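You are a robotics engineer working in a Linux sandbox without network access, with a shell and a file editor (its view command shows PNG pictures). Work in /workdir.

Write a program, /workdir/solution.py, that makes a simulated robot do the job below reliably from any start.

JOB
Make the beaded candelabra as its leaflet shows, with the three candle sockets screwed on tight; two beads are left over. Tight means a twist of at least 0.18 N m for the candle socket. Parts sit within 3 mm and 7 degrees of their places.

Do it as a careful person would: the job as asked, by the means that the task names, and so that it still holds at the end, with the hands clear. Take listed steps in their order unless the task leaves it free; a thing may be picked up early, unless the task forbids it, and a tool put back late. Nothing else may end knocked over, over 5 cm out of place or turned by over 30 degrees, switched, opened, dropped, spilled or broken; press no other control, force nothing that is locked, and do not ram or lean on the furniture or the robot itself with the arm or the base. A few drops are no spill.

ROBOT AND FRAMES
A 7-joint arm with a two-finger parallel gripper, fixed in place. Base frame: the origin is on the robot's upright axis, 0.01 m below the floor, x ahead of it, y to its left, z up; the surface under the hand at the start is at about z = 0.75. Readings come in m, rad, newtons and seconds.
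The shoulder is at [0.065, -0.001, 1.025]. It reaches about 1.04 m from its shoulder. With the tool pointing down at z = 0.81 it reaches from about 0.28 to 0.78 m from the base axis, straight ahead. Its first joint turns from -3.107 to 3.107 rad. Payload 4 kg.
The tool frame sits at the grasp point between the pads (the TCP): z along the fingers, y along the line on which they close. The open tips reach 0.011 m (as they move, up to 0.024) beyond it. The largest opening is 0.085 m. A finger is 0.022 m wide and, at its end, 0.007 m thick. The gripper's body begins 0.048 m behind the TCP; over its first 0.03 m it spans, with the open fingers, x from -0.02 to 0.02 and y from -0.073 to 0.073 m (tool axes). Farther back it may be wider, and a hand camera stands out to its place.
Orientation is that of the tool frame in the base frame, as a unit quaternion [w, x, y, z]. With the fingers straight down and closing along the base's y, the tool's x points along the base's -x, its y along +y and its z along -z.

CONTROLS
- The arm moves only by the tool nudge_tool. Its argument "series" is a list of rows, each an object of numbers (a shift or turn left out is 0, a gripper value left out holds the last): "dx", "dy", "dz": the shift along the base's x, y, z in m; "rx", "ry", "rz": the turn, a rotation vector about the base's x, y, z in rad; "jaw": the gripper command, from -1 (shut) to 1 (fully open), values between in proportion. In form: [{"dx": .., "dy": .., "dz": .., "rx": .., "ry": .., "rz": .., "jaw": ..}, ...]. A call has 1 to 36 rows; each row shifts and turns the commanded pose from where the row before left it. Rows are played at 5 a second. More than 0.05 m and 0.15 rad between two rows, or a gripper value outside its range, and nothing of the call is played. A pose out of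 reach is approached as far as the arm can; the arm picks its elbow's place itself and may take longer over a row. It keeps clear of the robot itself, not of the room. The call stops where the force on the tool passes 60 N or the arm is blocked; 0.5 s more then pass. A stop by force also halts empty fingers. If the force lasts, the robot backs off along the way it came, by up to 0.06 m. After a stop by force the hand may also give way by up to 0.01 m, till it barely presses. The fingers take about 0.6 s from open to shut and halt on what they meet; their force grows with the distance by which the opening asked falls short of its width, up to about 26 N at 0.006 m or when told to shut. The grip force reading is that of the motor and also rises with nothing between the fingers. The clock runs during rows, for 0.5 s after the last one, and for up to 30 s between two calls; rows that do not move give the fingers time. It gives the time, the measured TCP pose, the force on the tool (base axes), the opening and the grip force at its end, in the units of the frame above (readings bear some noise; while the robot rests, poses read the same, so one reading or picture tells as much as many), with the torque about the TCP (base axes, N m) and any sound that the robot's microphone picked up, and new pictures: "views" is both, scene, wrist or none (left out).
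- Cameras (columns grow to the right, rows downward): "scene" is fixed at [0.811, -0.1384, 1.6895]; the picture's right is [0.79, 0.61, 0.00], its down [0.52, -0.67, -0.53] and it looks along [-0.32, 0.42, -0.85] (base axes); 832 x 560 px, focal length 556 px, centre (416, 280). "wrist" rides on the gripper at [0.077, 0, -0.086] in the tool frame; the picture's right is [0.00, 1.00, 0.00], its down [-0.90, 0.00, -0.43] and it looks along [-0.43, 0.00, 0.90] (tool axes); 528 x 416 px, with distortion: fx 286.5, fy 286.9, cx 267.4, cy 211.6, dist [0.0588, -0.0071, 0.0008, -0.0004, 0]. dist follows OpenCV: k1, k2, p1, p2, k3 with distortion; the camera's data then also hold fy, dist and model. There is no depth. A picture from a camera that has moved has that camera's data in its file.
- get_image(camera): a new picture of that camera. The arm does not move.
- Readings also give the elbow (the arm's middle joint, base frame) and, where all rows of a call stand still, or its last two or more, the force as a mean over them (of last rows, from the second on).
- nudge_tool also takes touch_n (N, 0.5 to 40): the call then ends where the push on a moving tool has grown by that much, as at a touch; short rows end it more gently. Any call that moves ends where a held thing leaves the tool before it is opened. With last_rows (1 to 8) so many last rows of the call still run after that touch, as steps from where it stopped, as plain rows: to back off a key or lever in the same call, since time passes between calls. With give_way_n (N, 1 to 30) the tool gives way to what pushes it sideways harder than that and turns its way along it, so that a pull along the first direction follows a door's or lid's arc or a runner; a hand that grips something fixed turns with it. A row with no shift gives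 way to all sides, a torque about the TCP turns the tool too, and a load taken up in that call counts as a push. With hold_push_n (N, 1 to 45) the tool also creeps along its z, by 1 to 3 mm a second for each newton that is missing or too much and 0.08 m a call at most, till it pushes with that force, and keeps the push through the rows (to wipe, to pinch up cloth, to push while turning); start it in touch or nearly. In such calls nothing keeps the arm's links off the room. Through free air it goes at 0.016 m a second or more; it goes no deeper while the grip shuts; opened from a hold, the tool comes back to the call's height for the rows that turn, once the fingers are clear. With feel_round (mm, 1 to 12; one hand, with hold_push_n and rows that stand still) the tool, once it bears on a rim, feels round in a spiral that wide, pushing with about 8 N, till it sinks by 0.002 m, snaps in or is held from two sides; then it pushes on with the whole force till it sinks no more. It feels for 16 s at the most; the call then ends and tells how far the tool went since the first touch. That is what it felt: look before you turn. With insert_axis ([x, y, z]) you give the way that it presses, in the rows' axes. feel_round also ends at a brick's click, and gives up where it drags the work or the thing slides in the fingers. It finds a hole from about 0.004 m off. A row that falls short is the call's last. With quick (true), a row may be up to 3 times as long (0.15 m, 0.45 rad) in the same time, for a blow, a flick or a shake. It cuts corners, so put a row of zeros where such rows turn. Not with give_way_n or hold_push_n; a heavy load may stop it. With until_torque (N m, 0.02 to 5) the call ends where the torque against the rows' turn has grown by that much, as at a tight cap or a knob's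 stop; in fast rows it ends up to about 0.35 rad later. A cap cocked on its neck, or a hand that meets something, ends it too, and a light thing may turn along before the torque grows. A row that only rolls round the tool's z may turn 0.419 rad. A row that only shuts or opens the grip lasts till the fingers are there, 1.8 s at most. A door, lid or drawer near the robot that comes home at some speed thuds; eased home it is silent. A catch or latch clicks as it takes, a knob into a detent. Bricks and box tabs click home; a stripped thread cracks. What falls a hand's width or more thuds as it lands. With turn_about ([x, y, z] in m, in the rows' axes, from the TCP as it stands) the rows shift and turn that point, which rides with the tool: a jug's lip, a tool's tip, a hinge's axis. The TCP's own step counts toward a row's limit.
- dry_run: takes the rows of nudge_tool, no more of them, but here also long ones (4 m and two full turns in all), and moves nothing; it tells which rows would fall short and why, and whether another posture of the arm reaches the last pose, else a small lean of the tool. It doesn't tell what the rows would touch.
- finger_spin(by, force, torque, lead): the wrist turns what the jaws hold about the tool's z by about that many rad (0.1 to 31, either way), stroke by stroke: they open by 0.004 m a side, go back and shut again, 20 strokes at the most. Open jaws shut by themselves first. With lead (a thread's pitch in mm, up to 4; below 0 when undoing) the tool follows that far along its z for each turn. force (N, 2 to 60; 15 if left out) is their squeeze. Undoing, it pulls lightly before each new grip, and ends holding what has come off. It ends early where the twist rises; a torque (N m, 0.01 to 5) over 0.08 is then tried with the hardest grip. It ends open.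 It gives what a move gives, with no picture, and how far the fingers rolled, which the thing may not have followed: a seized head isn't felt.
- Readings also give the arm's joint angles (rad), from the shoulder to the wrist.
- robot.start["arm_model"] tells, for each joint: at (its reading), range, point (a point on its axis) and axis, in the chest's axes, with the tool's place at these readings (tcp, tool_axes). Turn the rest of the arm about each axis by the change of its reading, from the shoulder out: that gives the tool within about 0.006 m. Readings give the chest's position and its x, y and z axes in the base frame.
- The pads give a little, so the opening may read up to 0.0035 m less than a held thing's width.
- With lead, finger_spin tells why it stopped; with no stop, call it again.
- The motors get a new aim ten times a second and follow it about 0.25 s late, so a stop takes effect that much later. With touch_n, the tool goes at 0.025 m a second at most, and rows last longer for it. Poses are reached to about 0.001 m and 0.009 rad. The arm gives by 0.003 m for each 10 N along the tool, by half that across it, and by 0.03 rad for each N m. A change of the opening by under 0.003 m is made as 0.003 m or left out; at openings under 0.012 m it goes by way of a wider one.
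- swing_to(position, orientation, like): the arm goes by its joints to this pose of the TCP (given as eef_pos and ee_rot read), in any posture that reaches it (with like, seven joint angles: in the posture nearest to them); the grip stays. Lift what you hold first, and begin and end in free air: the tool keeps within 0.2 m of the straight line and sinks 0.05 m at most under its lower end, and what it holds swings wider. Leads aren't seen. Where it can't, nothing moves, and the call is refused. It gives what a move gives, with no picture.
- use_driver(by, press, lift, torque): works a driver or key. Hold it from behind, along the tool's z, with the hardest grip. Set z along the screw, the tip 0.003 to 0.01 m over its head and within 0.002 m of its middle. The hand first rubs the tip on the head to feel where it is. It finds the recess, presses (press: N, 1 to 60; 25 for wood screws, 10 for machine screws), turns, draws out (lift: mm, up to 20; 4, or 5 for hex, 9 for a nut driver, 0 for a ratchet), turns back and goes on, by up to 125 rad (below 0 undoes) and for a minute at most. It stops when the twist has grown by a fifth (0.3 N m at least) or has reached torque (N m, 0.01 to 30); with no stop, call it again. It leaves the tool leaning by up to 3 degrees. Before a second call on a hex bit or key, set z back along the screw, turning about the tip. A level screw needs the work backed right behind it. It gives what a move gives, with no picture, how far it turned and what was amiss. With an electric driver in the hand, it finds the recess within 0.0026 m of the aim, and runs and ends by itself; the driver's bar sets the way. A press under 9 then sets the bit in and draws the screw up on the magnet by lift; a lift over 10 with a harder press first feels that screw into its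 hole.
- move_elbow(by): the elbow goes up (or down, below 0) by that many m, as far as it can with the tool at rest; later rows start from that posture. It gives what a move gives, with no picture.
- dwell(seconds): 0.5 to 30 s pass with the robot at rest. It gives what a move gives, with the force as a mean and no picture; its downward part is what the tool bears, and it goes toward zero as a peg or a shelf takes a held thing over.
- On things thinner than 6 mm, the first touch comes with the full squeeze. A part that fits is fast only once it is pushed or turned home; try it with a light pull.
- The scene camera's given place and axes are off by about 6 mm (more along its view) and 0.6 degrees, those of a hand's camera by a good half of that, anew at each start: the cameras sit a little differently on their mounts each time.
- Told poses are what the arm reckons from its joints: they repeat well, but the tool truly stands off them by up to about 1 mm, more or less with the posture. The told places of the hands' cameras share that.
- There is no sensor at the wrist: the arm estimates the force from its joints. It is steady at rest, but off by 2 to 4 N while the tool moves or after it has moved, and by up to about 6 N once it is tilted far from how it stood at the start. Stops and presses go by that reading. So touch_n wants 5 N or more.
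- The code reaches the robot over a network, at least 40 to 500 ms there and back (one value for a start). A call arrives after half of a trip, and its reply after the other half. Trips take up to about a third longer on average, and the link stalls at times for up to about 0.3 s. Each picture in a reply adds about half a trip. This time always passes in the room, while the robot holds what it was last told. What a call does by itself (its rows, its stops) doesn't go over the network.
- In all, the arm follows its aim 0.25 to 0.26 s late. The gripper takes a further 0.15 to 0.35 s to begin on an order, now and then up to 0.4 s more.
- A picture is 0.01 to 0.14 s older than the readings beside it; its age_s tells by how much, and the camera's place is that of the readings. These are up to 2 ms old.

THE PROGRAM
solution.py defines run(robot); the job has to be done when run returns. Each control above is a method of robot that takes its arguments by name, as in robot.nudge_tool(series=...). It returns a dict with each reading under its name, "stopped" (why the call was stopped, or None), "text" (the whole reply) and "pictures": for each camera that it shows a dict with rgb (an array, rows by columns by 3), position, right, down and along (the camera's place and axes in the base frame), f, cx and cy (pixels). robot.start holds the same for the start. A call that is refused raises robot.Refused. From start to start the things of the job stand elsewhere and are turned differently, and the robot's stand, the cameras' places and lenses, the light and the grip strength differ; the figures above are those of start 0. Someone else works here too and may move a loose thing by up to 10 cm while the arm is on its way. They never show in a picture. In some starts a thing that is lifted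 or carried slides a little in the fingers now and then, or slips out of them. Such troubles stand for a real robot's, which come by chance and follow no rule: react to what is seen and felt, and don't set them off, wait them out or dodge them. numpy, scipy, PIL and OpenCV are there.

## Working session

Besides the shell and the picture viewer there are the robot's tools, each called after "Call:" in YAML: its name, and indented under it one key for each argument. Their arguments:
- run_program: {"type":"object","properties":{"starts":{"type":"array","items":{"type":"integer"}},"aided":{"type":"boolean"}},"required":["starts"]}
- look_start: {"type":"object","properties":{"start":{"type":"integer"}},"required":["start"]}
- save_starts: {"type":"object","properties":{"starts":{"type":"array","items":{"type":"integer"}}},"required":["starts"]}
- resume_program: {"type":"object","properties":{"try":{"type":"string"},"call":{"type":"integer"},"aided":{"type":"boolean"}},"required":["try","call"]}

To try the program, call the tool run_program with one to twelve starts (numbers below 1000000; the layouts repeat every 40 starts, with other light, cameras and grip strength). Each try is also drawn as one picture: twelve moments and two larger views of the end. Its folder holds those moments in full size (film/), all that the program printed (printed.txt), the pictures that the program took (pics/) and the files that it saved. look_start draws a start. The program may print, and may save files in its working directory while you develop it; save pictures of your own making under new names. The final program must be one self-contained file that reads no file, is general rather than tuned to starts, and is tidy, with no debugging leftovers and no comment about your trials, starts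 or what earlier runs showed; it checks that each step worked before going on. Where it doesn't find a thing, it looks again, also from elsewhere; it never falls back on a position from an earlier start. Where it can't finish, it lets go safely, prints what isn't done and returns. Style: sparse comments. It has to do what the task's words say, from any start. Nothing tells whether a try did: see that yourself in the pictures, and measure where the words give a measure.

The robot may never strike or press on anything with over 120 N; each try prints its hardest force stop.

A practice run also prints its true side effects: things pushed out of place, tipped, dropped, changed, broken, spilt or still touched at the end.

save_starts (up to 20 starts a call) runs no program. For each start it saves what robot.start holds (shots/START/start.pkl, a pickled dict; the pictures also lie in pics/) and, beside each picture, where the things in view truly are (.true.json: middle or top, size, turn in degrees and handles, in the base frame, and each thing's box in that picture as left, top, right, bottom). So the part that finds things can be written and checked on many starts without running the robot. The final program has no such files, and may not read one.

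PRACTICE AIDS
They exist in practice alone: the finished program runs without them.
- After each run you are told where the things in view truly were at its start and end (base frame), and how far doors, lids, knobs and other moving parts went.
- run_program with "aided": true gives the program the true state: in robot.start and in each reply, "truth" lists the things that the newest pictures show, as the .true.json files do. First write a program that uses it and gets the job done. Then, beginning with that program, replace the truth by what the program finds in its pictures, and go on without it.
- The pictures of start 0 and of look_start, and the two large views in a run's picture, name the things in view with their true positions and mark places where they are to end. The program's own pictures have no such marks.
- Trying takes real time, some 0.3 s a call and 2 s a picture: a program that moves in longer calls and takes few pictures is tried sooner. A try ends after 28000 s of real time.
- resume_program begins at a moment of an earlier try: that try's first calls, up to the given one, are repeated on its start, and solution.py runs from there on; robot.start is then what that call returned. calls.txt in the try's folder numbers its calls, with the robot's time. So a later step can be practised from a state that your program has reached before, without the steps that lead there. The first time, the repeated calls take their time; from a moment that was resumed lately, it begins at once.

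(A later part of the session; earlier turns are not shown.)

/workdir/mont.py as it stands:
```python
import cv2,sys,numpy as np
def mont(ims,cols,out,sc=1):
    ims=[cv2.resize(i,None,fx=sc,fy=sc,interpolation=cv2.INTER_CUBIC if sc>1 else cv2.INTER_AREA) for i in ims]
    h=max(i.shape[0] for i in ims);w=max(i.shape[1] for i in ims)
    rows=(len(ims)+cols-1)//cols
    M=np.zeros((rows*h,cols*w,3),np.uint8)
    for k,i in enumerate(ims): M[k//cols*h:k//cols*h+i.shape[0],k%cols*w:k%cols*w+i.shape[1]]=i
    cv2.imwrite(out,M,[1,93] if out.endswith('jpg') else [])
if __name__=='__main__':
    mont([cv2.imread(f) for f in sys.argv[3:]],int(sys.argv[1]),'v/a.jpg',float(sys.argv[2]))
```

View /workdir/v/a.jpg

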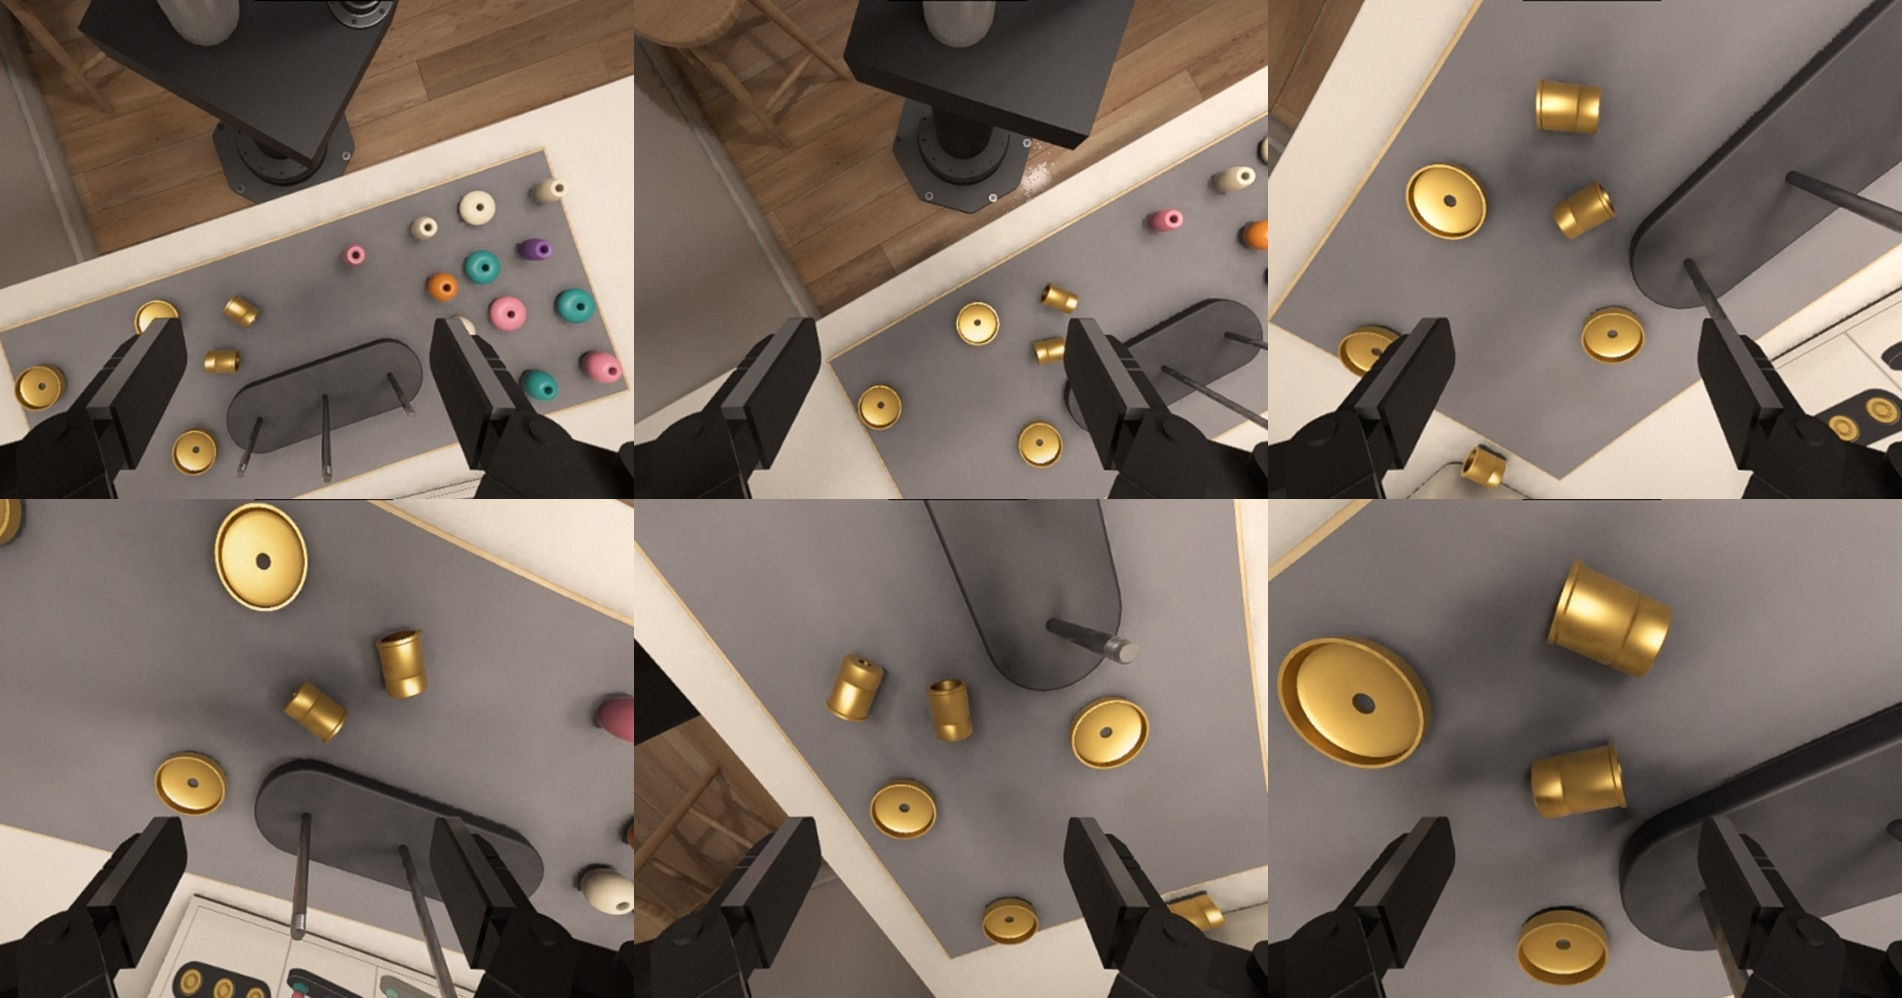

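View /workdir/v/b.jpg

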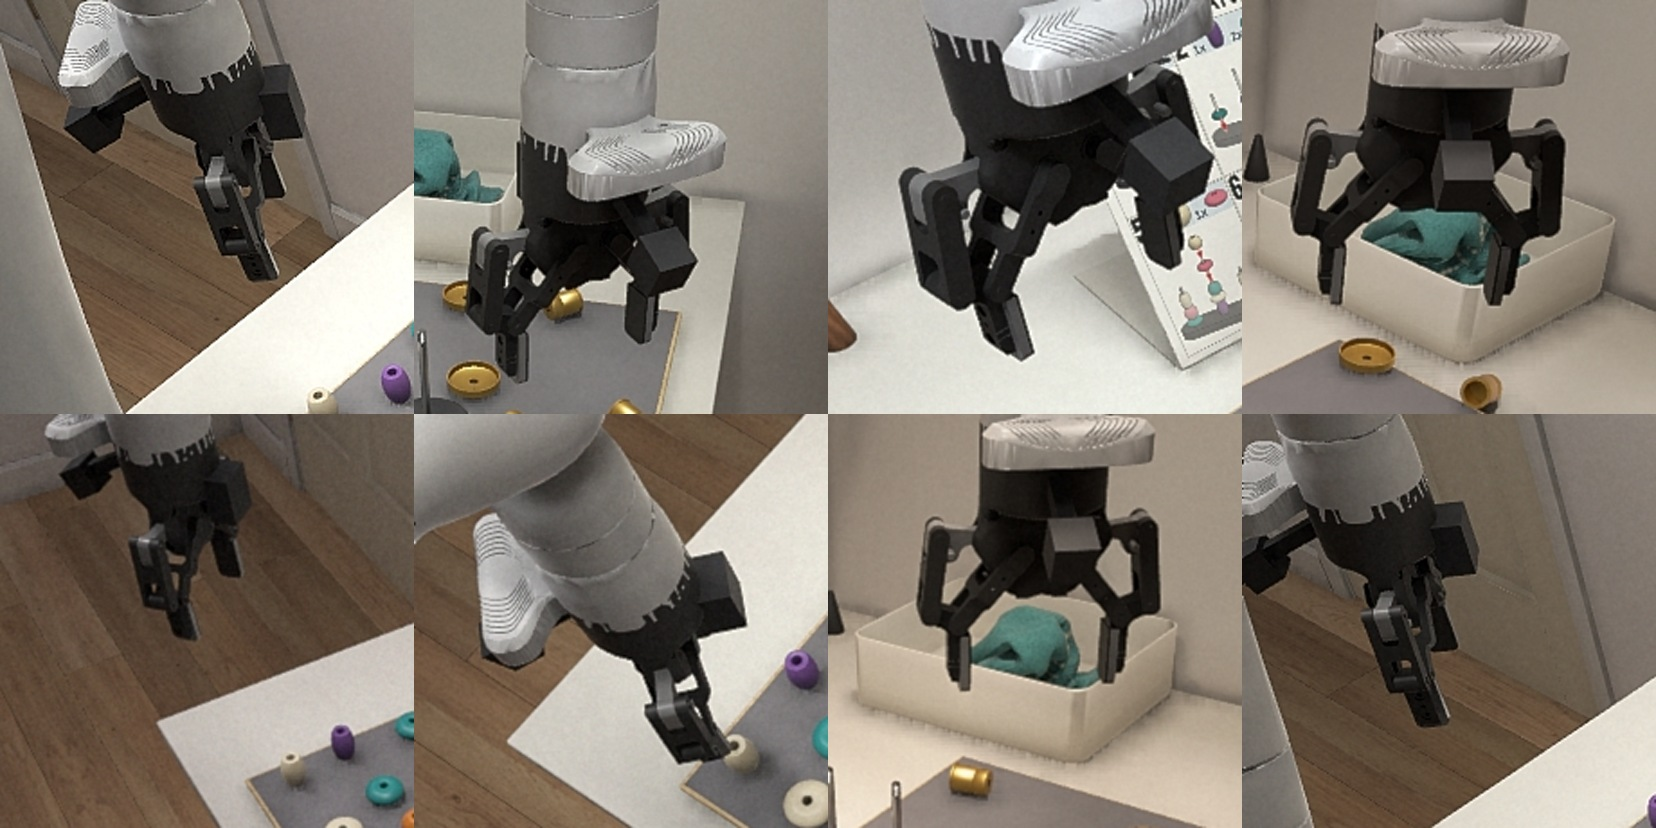

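```bash
cd /workdir; cat > t2.py <<'E'
import json,pickle,numpy as np,collections,cv2
from mont import mont
ims=[]
for i in range(40):
    d=pickle.load(open(f'shots/{i}/start.pkl','rb'))
    T=json.load(open(f'shots/{i}/pics/000_scene.true.json'))['things']
    B=[t for t in T if 'bead' in t['name']]
    yaw=collections.Counter(t['yaw'] for t in B).most_common(1)[0][0]
    c=np.mean([t['centre'] for t in B],0); z=np.median([t['foot_top_z'][0] for t in B])
    a=np.radians(yaw); u=np.array([np.cos(a),np.sin(a),0]); v=np.array([-u[1],u[0],0])
    m=c+0.25*u; m[2]=z
    print(i,yaw,np.round(m,3),round(np.hypot(*m[:2]),2),round(np.degrees(np.arctan2(m[1],m[0]))),'robot in mat frame',np.round([-m@u,-m@v],2),np.round(d['arm_model']['point'][1],3))
    X,Y=np.meshgrid(np.arange(-.55,.75,.0028),np.arange(.5,-.3,-.0028))
    P=m+X[...,None]*u+Y[...,None]*v
    s=d['pictures']['scene']; Q=P-s['position']
    ims.append(cv2.remap(s['rgb'][...,::-1],(s['cx']+s['f']*(Q@s['right'])/(Q@s['along'])).astype('f4'),(s['cy']+s['f']*(Q@s['down'])/(Q@s['along'])).astype('f4'),1))
mont([ims[i] for i in (0,1,3,8,9,10,20,21,25,29,30,33,34,35,36,37)],4,'v/a.jpg')
E
python3 t2.py
```

```text
0 -40.0 [0.517 0.342 0.76 ] 0.62 34 robot in mat frame [-0.18 -0.59] [ 0.065 -0.001  0.   ]
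1 -43.0 [0.383 0.352 0.757] 0.52 43 robot in mat frame [-0.04 -0.52] [ 0.065 -0.001  0.   ]
2 -42.0 [0.458 0.386 0.76 ] 0.6 40 robot in mat frame [-0.08 -0.59] [ 0.064 -0.003  0.   ]
3 -44.0 [0.466 0.38  0.752] 0.6 39 robot in mat frame [-0.07 -0.6 ] [ 0.065 -0.001  0.   ]
4 -46.0 [0.485 0.349 0.751] 0.6 36 robot in mat frame [-0.09 -0.59] [ 0.062 -0.005  0.   ]
5 -49.0 [0.588 0.286 0.753] 0.65 26 robot in mat frame [-0.17 -0.63] [ 0.064 -0.003  0.   ]
6 -46.0 [0.555 0.325 0.743] 0.64 30 robot in mat frame [-0.15 -0.63] [0.065 0.003 0.   ]
7 -43.0 [0.411 0.401 0.76 ] 0.57 44 robot in mat frame [-0.03 -0.57] [0.065 0.    0.   ]
8 -48.0 [0.447 0.348 0.746] 0.57 38 robot in mat frame [-0.04 -0.56] [ 0.065 -0.     0.   ]
9 -51.0 [0.535 0.205 0.752] 0.57 21 robot in mat frame [-0.18 -0.54] [ 0.065 -0.002  0.   ]
10 -50.0 [0.564 0.266 0.743] 0.62 25 robot in mat frame [-0.16 -0.6 ] [ 0.063 -0.004  0.   ]
11 -50.0 [0.5   0.194 0.747] 0.54 21 robot in mat frame [-0.17 -0.51] [ 0.06  -0.005  0.   ]
12 -50.0 [0.405 0.284 0.752] 0.5 35 robot in mat frame [-0.04 -0.49] [ 0.062 -0.005  0.   ]
13 -45.0 [0.52  0.335 0.757] 0.62 33 robot in mat frame [-0.13 -0.6 ] [ 0.058 -0.005  0.   ]
14 -48.0 [0.5   0.326 0.753] 0.6 33 robot in mat frame [-0.09 -0.59] [ 0.063 -0.004  0.   ]
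15 -93.0 [ 0.456 -0.226  0.744] 0.51 -26 robot in mat frame [-0.2  -0.47] [ 0.057 -0.005  0.   ]
16 -42.0 [0.378 0.403 0.74 ] 0.55 47 robot in mat frame [-0.01 -0.55] [ 0.065 -0.002  0.   ]
17 -46.0 [0.462 0.279 0.747] 0.54 31 robot in mat frame [-0.12 -0.53] [ 0.064 -0.004  0.   ]
18 -50.0 [0.442 0.365 0.759] 0.57 40 robot in mat frame [-0.   -0.57] [ 0.057 -0.005  0.   ]
19 -46.0 [0.38  0.351 0.755] 0.52 43 robot in mat frame [-0.01 -0.52] [0.064 0.003 0.   ]
20 -85.0 [ 0.495 -0.141  0.743] 0.51 -16 robot in mat frame [-0.18 -0.48] [ 0.057 -0.004  0.   ]
21 -51.0 [0.486 0.289 0.758] 0.57 31 robot in mat frame [-0.08 -0.56] [ 0.065 -0.     0.   ]
22 -87.0 [0.482 0.01  0.741] 0.48 1 robot in mat frame [-0.02 -0.48] [0.065 0.003 0.   ]
23 -86.0 [ 0.477 -0.1    0.746] 0.49 -12 robot in mat frame [-0.13 -0.47] [ 0.059 -0.005  0.   ]
24 -49.0 [0.485 0.343 0.75 ] 0.59 35 robot in mat frame [-0.06 -0.59] [ 0.06  -0.005  0.   ]
25 -42.0 [0.533 0.341 0.744] 0.63 33 robot in mat frame [-0.17 -0.61] [ 0.062 -0.005  0.   ]
26 -94.0 [ 0.47  -0.056  0.759] 0.47 -7 robot in mat frame [-0.02 -0.47] [0.065 0.003 0.   ]
27 -43.0 [0.498 0.337 0.756] 0.6 34 robot in mat frame [-0.13 -0.59] [ 0.057 -0.004  0.   ]
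28 -88.0 [ 0.473 -0.043  0.743] 0.48 -5 robot in mat frame [-0.06 -0.47] [ 0.056 -0.004  0.   ]
29 -48.0 [0.572 0.258 0.754] 0.63 24 robot in mat frame [-0.19 -0.6 ] [ 0.064 -0.003  0.   ]
30 -45.0 [0.527 0.302 0.756] 0.61 30 robot in mat frame [-0.16 -0.59] [ 0.064 -0.004  0.   ]
31 -49.0 [0.48  0.212 0.749] 0.52 24 robot in mat frame [-0.15 -0.5 ] [0.065 0.003 0.   ]
32 -51.0 [0.422 0.247 0.745] 0.49 30 robot in mat frame [-0.07 -0.48] [ 0.064 -0.003  0.   ]
33 -84.0 [ 0.478 -0.112  0.753] 0.49 -13 robot in mat frame [-0.16 -0.46] [ 0.06  -0.005  0.   ]
34 -92.0 [ 0.458 -0.12   0.746] 0.47 -15 robot in mat frame [-0.1  -0.46] [ 0.058 -0.005  0.   ]
35 -45.0 [0.382 0.348 0.743] 0.52 42 robot in mat frame [-0.02 -0.52] [ 0.065 -0.001  0.   ]
36 -39.0 [0.387 0.408 0.753] 0.56 47 robot in mat frame [-0.04 -0.56] [ 0.065 -0.002  0.   ]
37 -94.0 [ 0.458 -0.102  0.741] 0.47 -13 robot in mat frame [-0.07 -0.46] [ 0.06  -0.005  0.   ]
38 -41.0 [0.436 0.393 0.757] 0.59 42 robot in mat frame [-0.07 -0.58] [ 0.063 -0.004  0.   ]
39 -86.0 [ 0.496 -0.105  0.754] 0.51 -12 robot in mat frame [-0.14 -0.49] [ 0.056 -0.004  0.   ]
```

View /workdir/v/a.jpg

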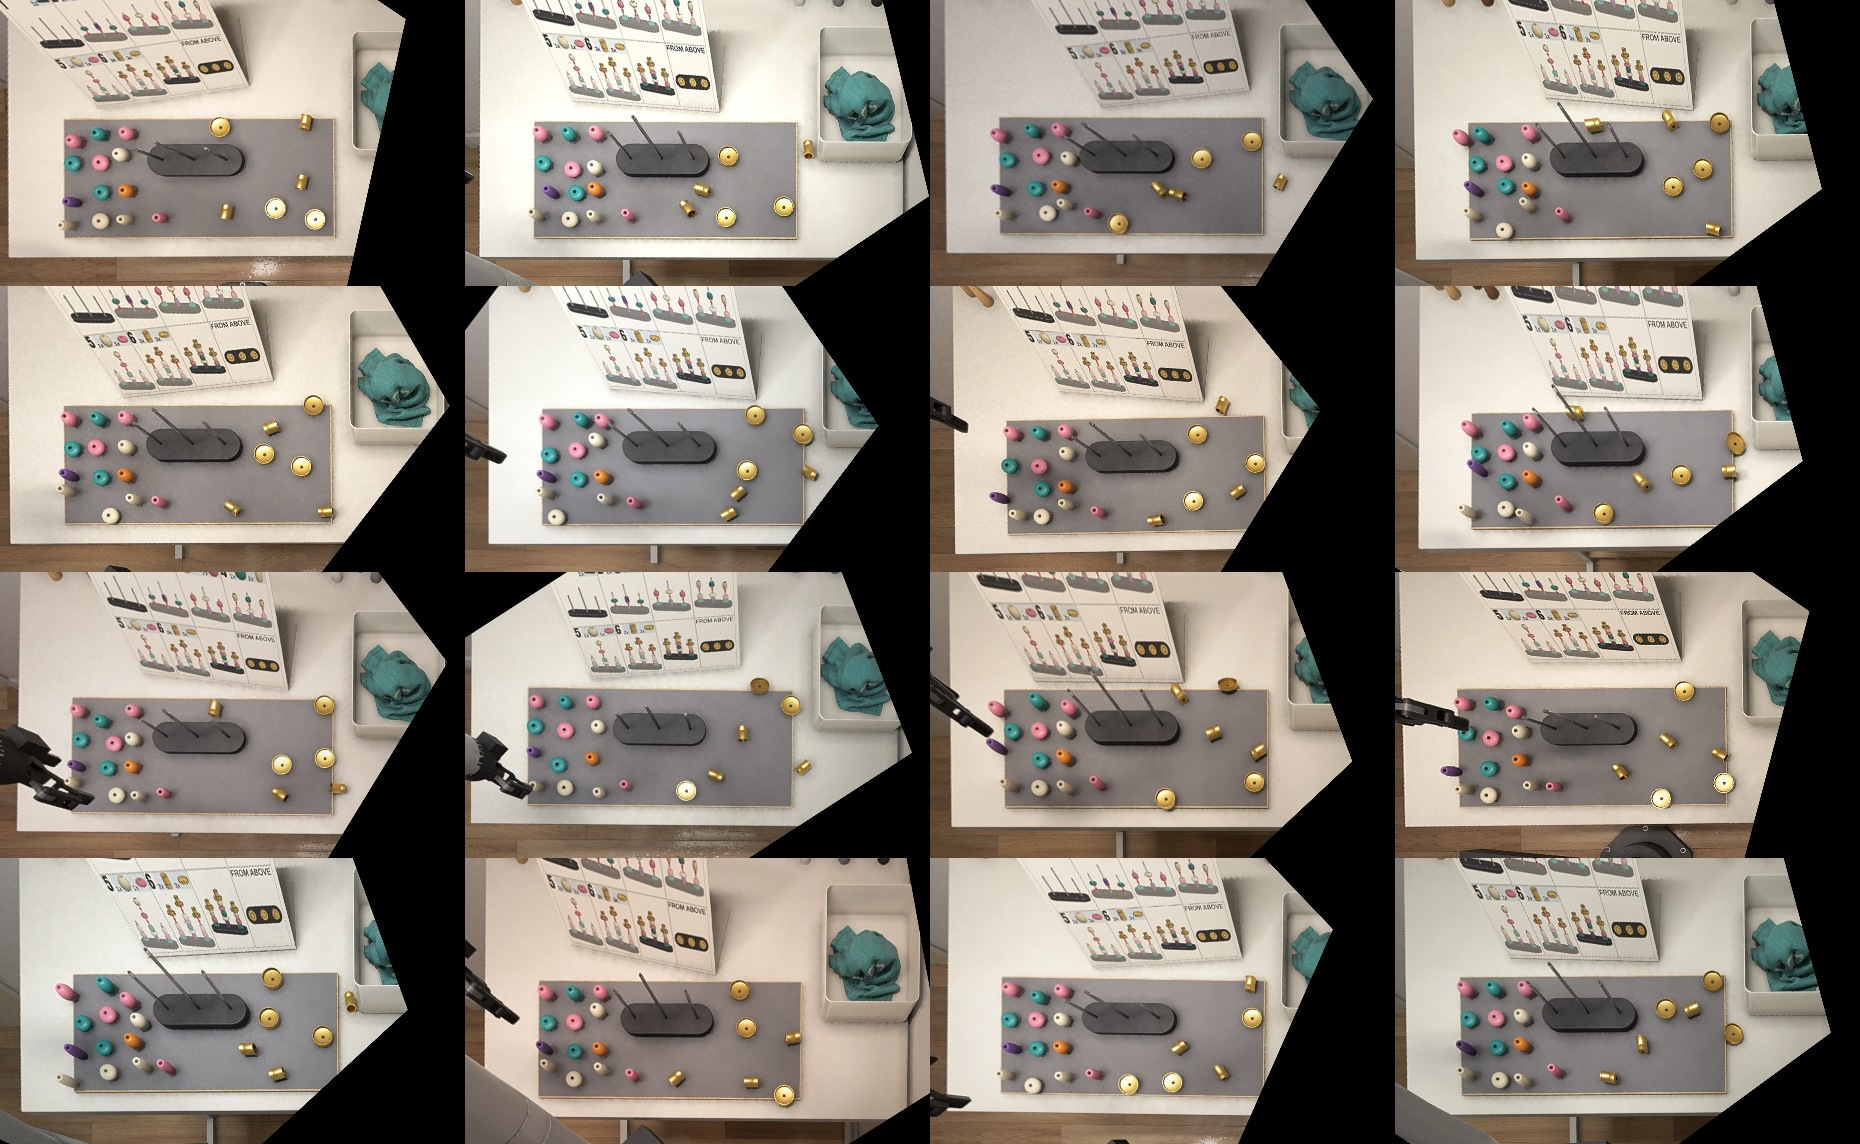

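```bash
cd /workdir; python3 -c "
import pickle,numpy as np
np.set_printoptions(suppress=True,precision=4)
for i in range(8):
    d=pickle.load(open(f'shots/{i}/start.pkl','rb')); w=d['pictures']['wrist']
    print(w['position']-d['eef_pos'],w['right'],w['along'],w['f'],w['fy'],w['cx'],w['cy'],w['dist'])
"
cat > lib0.py <<'E'
import numpy as np, cv2, time, pickle
from scipy.spatial.transform import Rotation as Rot
np.set_printoptions(suppress=True,precision=4,linewidth=200)
def q2R(q): return Rot.from_quat([q[1],q[2],q[3],q[0]]).as_matrix()
FLIP=np.diag([1.,-1,-1]); UP=np.array([0,0,1.])
def rot(v): return Rot.from_rotvec(v).as_matrix()
def wrap(a): return (a+np.pi)%(2*np.pi)-np.pi
def ori(yaw,pitch=0): return rot([0,0,yaw])@FLIP@rot([0,pitch,0])   # yaw: camera side; pitch>0: camera looks more nearly down
def split(p,R):
    z=R[:,2]; c=np.cross(-UP,z); s=np.linalg.norm(c)
    t=c/max(s,1e-9)*np.arctan2(s,-z[2]); x=rot(-t)@R[:,0]
    w=p-0.31*z; az=np.arctan2(w[1],w[0]-0.06)
    return t,az+wrap(np.arctan2(x[1],x[0])-az)
class A:
    def __init__(s,robot):
        s.r=robot; s.last=robot.start; s.log=[]
    @property
    def p(s): return np.array(s.last['eef_pos'])
    @property
    def R(s): return q2R(s.last['ee_rot'])
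    def call(s,name,**k):
        t=time.time()
        s.last=getattr(s.r,name)(**k)
        l=s.last
        ex={k:v for k,v in l.items() if k not in('stopped','text','t','eef_pos','ee_rot','force','ft_torque','grip_width','gripper_force','joint angles','elbow','chest position','chest axes','truth','pictures',"joints allow a turn about the tool's z of")}
        print(name,'t',l['t'],'p',l['eef_pos'],'F',l['force'],'T',l['ft_torque'],'w',l['grip_width'],l['gripper_force'],l['stopped'] or '',ex or '','real %.1f'%(time.time()-t))
        if l.get('pictures'): s.log.append(l)
        return l
    def go(s,p,R=None,jaw=None,step=0.04,still=0,quiet=False,**k):
        R=s.R if R is None else R; p=np.array(p,float)
        t0,y0=split(s.p,s.R); t1,y1=split(p,R)
        n=int(max(1,np.ceil(np.linalg.norm(p-s.p)/step),np.ceil((np.linalg.norm(t1-t0)+abs(y1-y0))/0.14)))
        Rs=[rot(t0+(t1-t0)*u)@ori(y0+(y1-y0)*u) for u in np.linspace(0,1,n+1)]
        rows=[dict(zip(['dx','dy','dz','rx','ry','rz'],map(float,np.r_[(p-s.p)/n,Rot.from_matrix(b@a.T).as_rotvec()]))) for a,b in zip(Rs,Rs[1:])]
        if jaw is not None: rows[0]['jaw']=jaw
        rows+=[{'dx':0}]*still
        while len(rows)>36:
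            s.call('nudge_tool',series=rows[:36]); rows=rows[36:]
        l=s.call('nudge_tool',series=rows,**k)
        if not quiet: print('   err',np.round((s.p-p)*1000,2),np.round(Rot.from_matrix(s.R@R.T).as_rotvec(),4),l['joint angles'])
        return l
    def jaw(s,w,**k): return s.call('nudge_tool',series=[{'jaw':float(np.clip(w/0.085*2-1,-1,1))}],**k)
    def save(s): pickle.dump(s.log,open('log.pkl','wb'))
E
cat lib0.py > solution.py; cat >> solution.py <<'E'
def run(robot):
    a=A(robot)
    b=np.array([0.423,0.377,0.757]); y=np.radians(-43); u=np.array([np.cos(y),np.sin(y),0]); v=np.cross(UP,u); yv=y+np.pi/2
    def L(x,yy,z,dy,pitch): a.go(b+x*u+yy*v+z*UP,ori(yv+dy,pitch),still=1,views='wrist')
    L(-0.2,0,0.3,0,0.4); L(0,0,0.42,0,0.6); L(0.2,0,0.3,0,0.5); L(0.3,0,0.3,-1.5,0.5)
    L(0.1,-0.05,0.26,-1.5,0.1); L(0,0,0.26,0,0.2); L(0,-0.05,0.26,0,0.8);L(-0.1,-0.05,0.26,1.5,0.1); L(-0.1,-0.05,0.26,2.5,0.0); L(0.05,-0.1,0.26,-2.5,0.0)
    for dy in(-2.4,-1.5,-0.7,0,0.7,1.5,2.4): L(0,0,0.205,dy,0)
    L(-0.25,-0.03,0.22,1.5,0.1);L(-0.25,-0.03,0.12,1.5,0.1);L(-0.25,-0.03,0.08,0,0.1);L(-0.28,-0.1,0.07,0,0.0);L(-0.28,-0.1,0.07,1.5,-0.4);L(-0.25,-0.03,0.07,1.5,-0.4)
    L(-0.25,-0.08,0.22,-1.5,0.1)
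    L(0,-0.12,0.22,-2.4,-0.5);L(0,-0.1,0.12,-2.4,-0.6);L(0.1,-0.12,0.06,-2.4,-0.5);L(0.17,-0.15,0.04,-1.5,-0.55);L(0.17,-0.15,0.04,-1.5,0.3)
    L(0.1,-0.1,0.25,0,0)
    a.call('move_elbow',by=0.1); print(a.last['joint angles'])
    a.save()
E
```

```text
[-0.0757  0.0002  0.0861] [-0.0024  1.     -0.0005] [ 0.4297  0.0005 -0.903 ] 286.5 286.9 267.4 211.6 [ 0.0588 -0.0071  0.0008 -0.0004  0.    ]
[-0.0756  0.0004  0.0861] [0.0006 1.     0.002 ] [ 0.4295  0.0016 -0.9031] 286.5 286.9 267.4 211.6 [ 0.0588 -0.0071  0.0008 -0.0004  0.    ]
[-0.0754  0.0004  0.0863] [ 0.      1.     -0.0007] [ 0.4301 -0.0007 -0.9028] 286.5 286.9 267.4 211.6 [ 0.0588 -0.0071  0.0008 -0.0004  0.    ]
[-0.0754  0.0004  0.0863] [0.0001 1.     0.0009] [ 0.4299  0.0008 -0.9029] 286.5 286.9 267.4 211.6 [ 0.0588 -0.0071  0.0008 -0.0004  0.    ]
[-0.0756  0.0008  0.0863] [0.0016 1.     0.0001] [ 0.4309 -0.0006 -0.9024] 286.5 286.9 267.4 211.6 [ 0.0588 -0.0071  0.0008 -0.0004  0.    ]
[-0.0755  0.0003  0.0861] [-0.0003  1.      0.0001] [ 0.4296  0.0002 -0.9031] 286.5 286.9 267.4 211.6 [ 0.0588 -0.0071  0.0008 -0.0004  0.    ]
[-0.0756  0.0005  0.0863] [0.0004 1.     0.0003] [ 0.431   0.0001 -0.9024] 286.5 286.9 267.4 211.6 [ 0.0588 -0.0071  0.0008 -0.0004  0.    ]
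[-0.0757  0.0007  0.0861] [0.0001 1.     0.0014] [ 0.4291  0.0012 -0.9033] 286.5 286.9 267.4 211.6 [ 0.0588 -0.0071  0.0008 -0.0004  0.    ]
```

Call:
run_program:
  starts: [1]
  aided: true

```text
start 1: the program ran to its end; ended at 88 s after 32 calls; force stops 0; side effects: none; picture: runs/004_start1/film.png
truly, at the start (base frame, m): teal saucer bead middle [0.173, 0.601, 0.765], turned -43.0 degrees; pink ball bead middle [0.338, 0.554, 0.773], turned -43.0 degrees; cream barrel bead middle [0.067, 0.498, 0.776], turned -92.0 degrees; drip pan middle [0.564, 0.267, 0.763], turned 162.0 degrees; purple barrel bead middle [0.138, 0.517, 0.776], turned -95.0 degrees; cream saucer bead middle [0.122, 0.435, 0.765], turned -43.0 degrees; teal ball bead middle [0.282, 0.604, 0.773], turned -43.0 degrees; pink saucer bead middle [0.222, 0.533, 0.765], turned -159.0 degrees; cream ball bead middle [0.271, 0.487, 0.773], turned 157.0 degrees; drip pan middle [0.581, 0.06, 0.763], turned 89.0 degrees; teal saucer bead middle [0.186, 0.477, 0.765], turned 140.0 degrees; pink ball bead middle [0.226, 0.656, 0.773], turned -43.0 degrees; cream barrel bead middle [0.179, 0.386, 0.776], turned -43.0 degrees; drip pan middle [0.444, 0.147, 0.763], turned 59.0 degrees; candle socket middle [0.448, 0.243, 0.77], turned -59.0 degrees; candle socket middle [0.382, 0.235, 0.77], turned 85.0 degrees
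truly, at the end (base frame, m): teal saucer bead middle [0.173, 0.601, 0.765], turned -43.0 degrees; pink ball bead middle [0.338, 0.554, 0.773], turned -43.0 degrees; cream barrel bead middle [0.067, 0.498, 0.776], turned -92.0 degrees; drip pan middle [0.564, 0.267, 0.763], turned 162.0 degrees; purple barrel bead middle [0.138, 0.517, 0.776], turned -95.0 degrees; cream saucer bead middle [0.122, 0.435, 0.765], turned -43.0 degrees; teal ball bead middle [0.282, 0.604, 0.773], turned -43.0 degrees; pink saucer bead middle [0.222, 0.533, 0.765], turned -159.0 degrees; cream ball bead middle [0.271, 0.487, 0.773], turned 157.0 degrees; drip pan middle [0.581, 0.06, 0.763], turned 89.0 degrees; teal saucer bead middle [0.186, 0.477, 0.765], turned 140.0 degrees; pink ball bead middle [0.226, 0.656, 0.773], turned -43.0 degrees; cream barrel bead middle [0.179, 0.386, 0.776], turned -43.0 degrees; drip pan middle [0.444, 0.147, 0.763], turned 59.0 degrees; candle socket middle [0.451, 0.245, 0.77], turned 27.0 degrees; candle socket middle [0.359, 0.312, 0.77], turned -174.0 degrees
-1.9, -0.3] T [0.28, 0.26, 0.12] w 0.0851 0.0   real 1.6
   err [ 0.7   0.44 -0.2 ] [-0.     -0.0047  0.0011] [1.791, 0.855, 0.874, 1.553, -0.724, 0.976, 0.089]
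nudge_tool t 60.7 p [0.149, 0.4939, 0.8269] F [2.2, -2.2, 0.5] T [0.47, 0.29, 0.18] w 0.0851 0.0   real 0.9
   err [-1.02 -0.92 -0.1 ] [0.0065 0.005  0.0005] [1.892, 0.827, 0.86, 1.642, -0.726, 1.014, 0.033]
nudge_tool t 64.3 p [0.1515, 0.496, 0.8265] F [1.4, -3.6, -0.3] T [0.52, 0.13, 0.23] w 0.0851 0.1   real 1.8
   err [ 1.48  1.18 -0.5 ] [ 0.0029 -0.0055 -0.0007] [1.871, 0.948, 0.628, 1.312, -0.188, 1.251, 0.997]
nudge_tool t 65.8 p [0.219, 0.5253, 0.8269] F [2.9, -2.3, 0.9] T [0.36, 0.38, 0.13] w 0.0851 0.1   real 0.9
   err [-0.7  -0.26 -0.1 ] [ 0.0034  0.0007 -0.0015] [1.712, 1.009, 0.602, 1.143, -0.169, 1.311, 1.077]
nudge_tool t 71.5 p [0.1854, 0.4894, 0.9783] F [1.6, -1.5, 0.3] T [0.34, 0.17, 0.13] w 0.0851 0.0   real 2.5
   err [-0.2   0.41  1.3 ] [-0.0031 -0.0007  0.    ] [1.967, 0.763, 1.173, 1.36, -0.593, 1.457, -1.522]
nudge_tool t 75.7 p [0.3423, 0.2885, 0.9768] F [1.0, -0.9, -0.3] T [0.15, -0.01, 0.07] w 0.0851 0.1   real 1.9
   err [ 1.14 -0.74 -0.2 ] [ 0.0061 -0.0045  0.0034] [1.086, 0.171, 0.728, 2.098, -0.792, 0.874, -1.44]
nudge_tool t 77.2 p [0.3546, 0.3042, 0.8773] F [0.3, -0.5, -0.9] T [0.24, -0.11, 0.12] w 0.0851 0.0   real 0.9
   err [-0.2   0.34  0.3 ] [-0.0057  0.0025  0.0008] [0.641, 0.422, 0.291, 2.232, -1.279, 0.696, -0.864]
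nudge_tool t 78.8 p [0.4146, 0.2212, 0.8168] F [0.5, -0.8, 0.4] T [0.09, 0.02, 0.17] w 0.0851 0.1   real 2.6
   err [ 0.3   0.16 -0.2 ] [ 0.0033 -0.001   0.0013] [0.456, 0.6, 0.351, 2.149, -1.213, 0.747, -0.688]
nudge_tool t 81.7 p [0.4441, 0.1514, 0.7966] F [1.5, 0.2, -0.2] T [-0.09, 0.33, -0.01] w 0.0851 0.0   real 2.1
   err [-0.93  0.04 -0.4 ] [ 0.0003 -0.004  -0.0053] [0.297, 0.857, 0.332, 1.632, -0.635, 1.229, -0.314]
nudge_tool t 84.0 p [0.445, 0.1516, 0.798] F [0.8, -3.6, 0.2] T [0.52, 0.09, 0.23] w 0.0851 0.1   real 1.4
   err [-0.03  0.24  1.  ] [-0.0013  0.0089 -0.0012] [1.091, 0.689, 0.73, 2.091, -0.407, 0.421, -0.826]
nudge_tool t 87.4 p [0.4281, 0.2364, 1.0074] F [1.0, -2.3, 0.0] T [0.31, 0.13, 0.13] w 0.0851 0.1   real 1.7
   err [0.16 0.74 0.4 ] [0.0029 0.0034 0.0023] [0.838, 0.349, 0.38, 1.578, -0.136, 1.243, 0.387]
move_elbow t 88.4 p [0.428, 0.2364, 1.0071] F [1.0, -2.2, 0.0] T [0.32, 0.13, 0.12] w 0.0851 0.1  {'out of reach, approached as far as the arm can': 'row 1'} real 0.4
[0.838, 0.349, 0.38, 1.578, -0.138, 1.243, 0.387]
```

```bash
cd /workdir; grep err runs/004_start1/printed.txt | head -20 | cut -c1-150; P=runs/004_start1/pics; python3 mont.py 6 0.62 $(ls $P/*wrist.png | tail -n +2)
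```

```text
   err [ 0.17 -0.4  -0.5 ] [0.0009 0.0005 0.0031] [1.564, 0.353, 0.436, 1.497, -0.012, 0.944, -0.353]
   err [ 1.1 -0.3  0.3] [-0.0019  0.0018 -0.0025] [1.248, 0.08, 0.508, 1.534, -0.094, 0.944, 0.096]
   err [-0.27 -0.9  -0.8 ] [ 0.0038 -0.0031  0.0018] [0.752, 0.339, 0.62, 1.595, -0.618, 0.923, 0.916]
   err [ 0.09  0.5  -0.5 ] [-0.0004  0.0004 -0.0025] [1.066, 0.78, 1.216, 1.187, -0.391, 1.232, -0.744]
   err [-0.84  0.27 -0.1 ] [0.002  0.0017 0.0001] [1.316, 0.609, 1.155, 1.44, -0.482, 1.382, -0.853]
   err [ 1.1 -0.6  0. ] [-0.0007 -0.001  -0.0064] [1.283, 0.452, 0.744, 1.494, -0.375, 1.127, 0.326]
   err [ 0.4   0.07 -0.1 ] [-0.0006 -0.0006  0.0056] [1.401, 0.038, 0.654, 2.283, -1.178, 0.079, 1.216]
   err [ 0.64 -0.53  0.2 ] [-0.0008  0.0029  0.0016] [1.306, 0.449, 0.564, 1.433, -0.344, 1.332, 1.616]
   err [-0.16  0.97 -0.3 ] [ 0.0042 -0.0016  0.0015] [1.251, 0.443, 0.379, 1.403, -0.168, 1.321, 2.456]
   err [-0.97 -0.56  0.1 ] [-0.0002 -0.0028  0.0014] [1.557, 0.768, 1.653, 1.614, -0.764, 1.593, -1.574]
   err [ 0.1  0.  -0.7] [-0.0014  0.0014 -0.0081] [1.452, 0.942, 1.463, 1.374, -0.934, 1.602, -1.693]
   err [-0.2  0.3  0.3] [-0.0038  0.0013  0.0052] [1.426, 0.85, 1.295, 1.37, -0.806, 1.503, -0.862]
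   err [ 0.3 -0.2  0.1] [0.0039 0.0022 0.0038] [1.372, 0.764, 1.117, 1.374, -0.686, 1.415, -0.147]
   err [-0.4 -0.5 -0.3] [-0.0037 -0.0016 -0.0058] [1.312, 0.7, 0.946, 1.372, -0.564, 1.351, 0.454]
   err [-0.2 -0.1 -0.4] [ 0.0028 -0.0001  0.001 ] [1.234, 0.649, 0.775, 1.37, -0.456, 1.3, 1.079]
   err [-0.1  0.4  0.4] [-0.0008 -0.0018  0.0049] [1.143, 0.614, 0.595, 1.361, -0.344, 1.271, 1.792]
   err [-0.1 -0.7  0.1] [ 0.0001 -0.002  -0.0047] [1.018, 0.581, 0.368, 1.36, -0.208, 1.237, 2.578]
   err [ 0.1   0.44 -0.5 ] [-0.0016  0.0011 -0.0002] [1.511, 0.62, 0.524, 1.283, -0.405, 1.295, 1.353]
   err [ 0.4  -0.06  0.2 ] [-0.0015  0.001   0.0016] [1.499, 0.717, 0.483, 1.447, -0.471, 1.049, 1.433]
   err [ 0.7   0.44 -0.2 ] [-0.     -0.0047  0.0011] [1.791, 0.855, 0.874, 1.553, -0.724, 0.976, 0.089]
```

View /workdir/v/a.jpg

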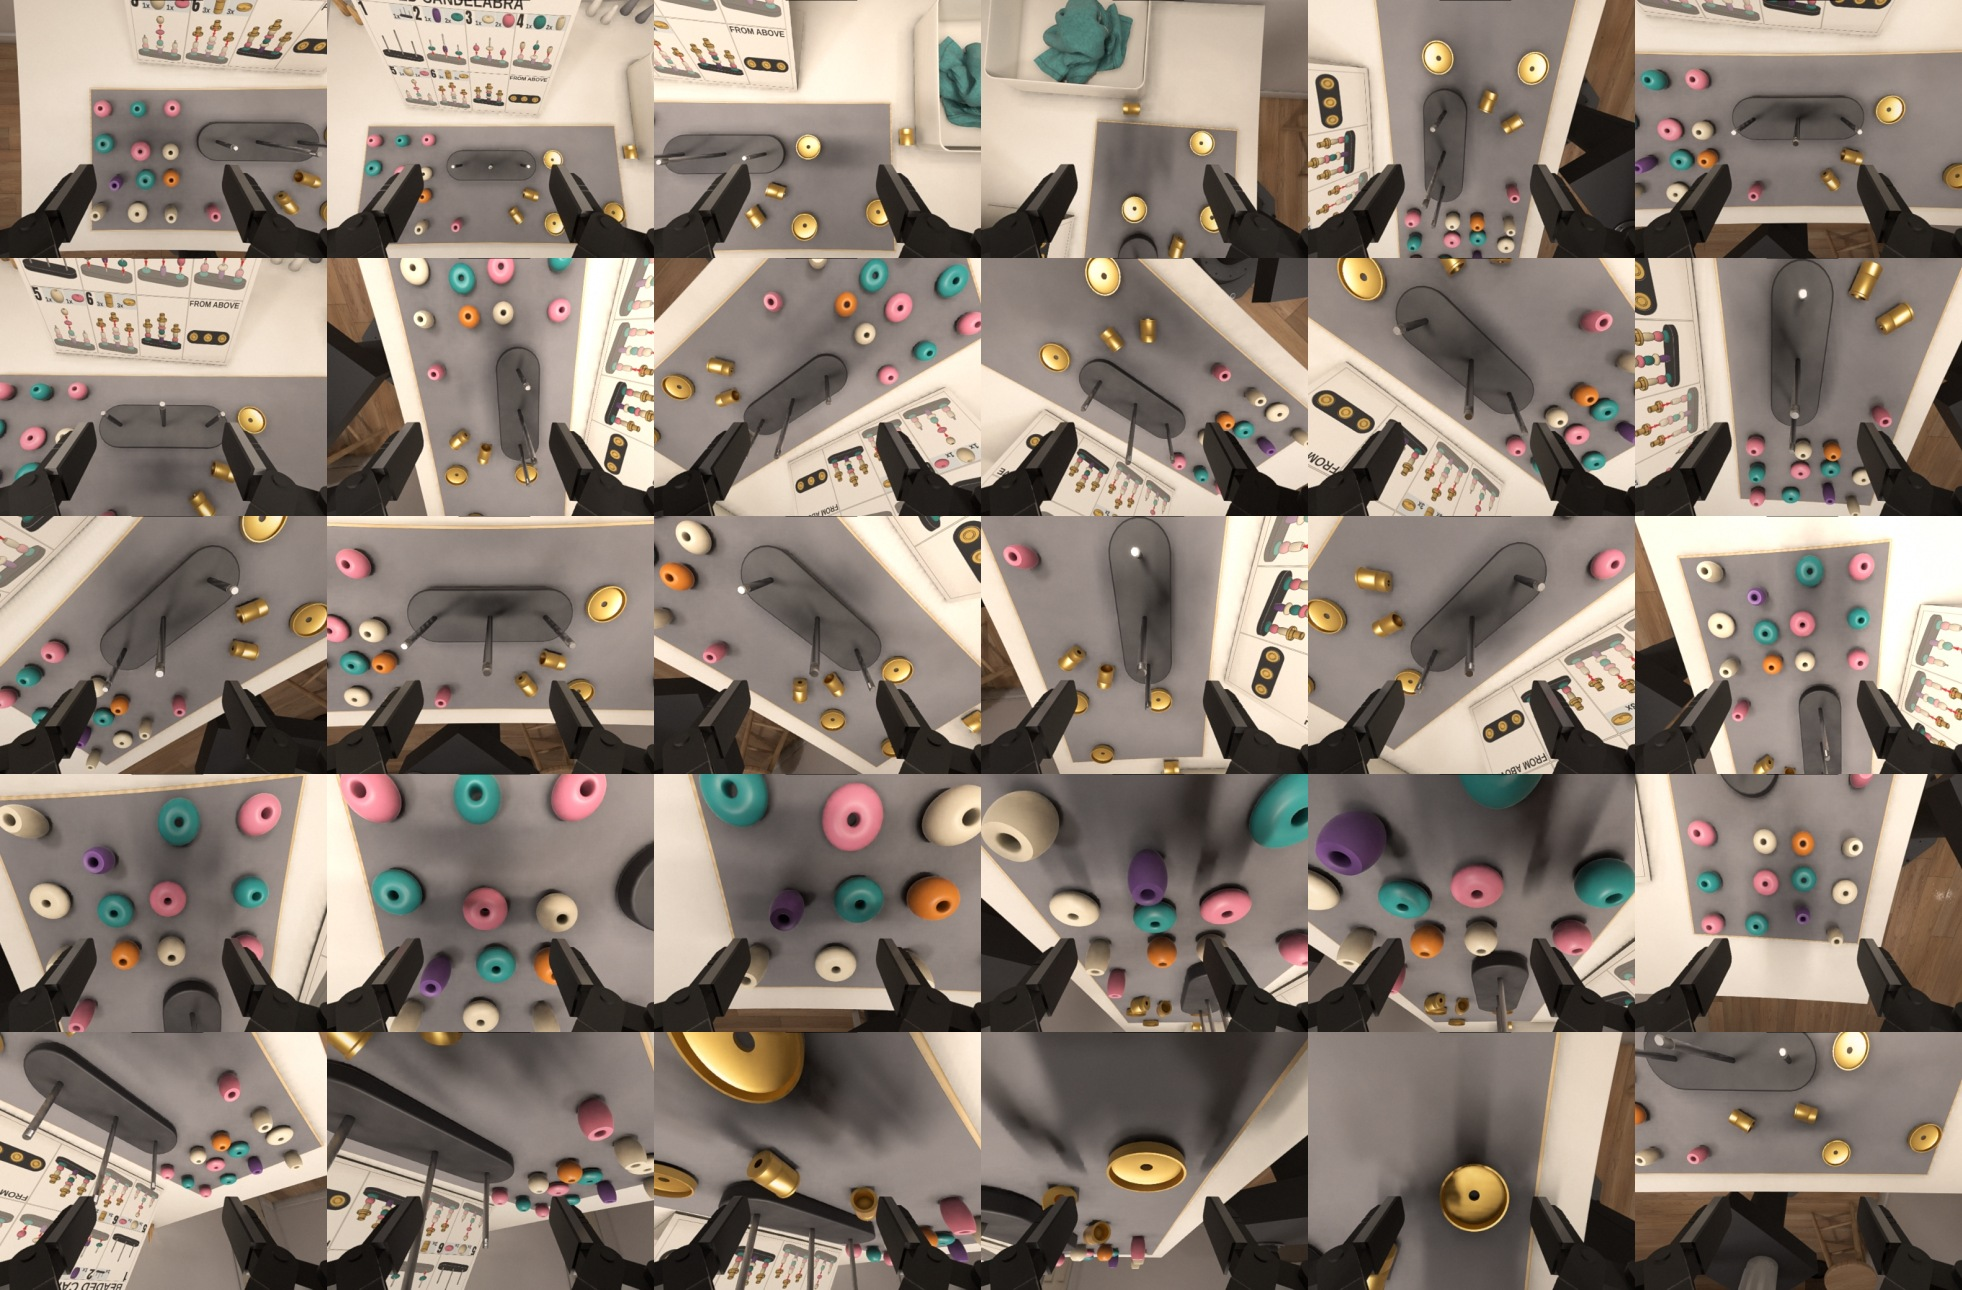

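```bash
cd /workdir; python3 -c "
from mont import *
import pickle
L=pickle.load(open('runs/004_start1/log.pkl','rb'))
def c(i,x,y,r=50):
    x=int((x-327.3*(i%6))/0.62); y=int((y-258*(i//6))/0.62)
    im=cv2.copyMakeBorder(L[i]['pictures']['wrist']['rgb'][...,::-1].copy(),100,100,100,100,0)
    return cv2.resize(im[100+y-r:100+y+r,100+x-r:100+x+r],(400,400),interpolation=cv2.INTER_CUBIC)
mont([c(13,488,655,40),c(14,815,655,40),c(24,100,1185,40),c(25,487,1225,50),c(26,773,1175),c(26,863,1200,40),c(27,1146,1165,70),c(21,1020,825,70)],4,'v/a.jpg')"
```

```text
(no output)
```

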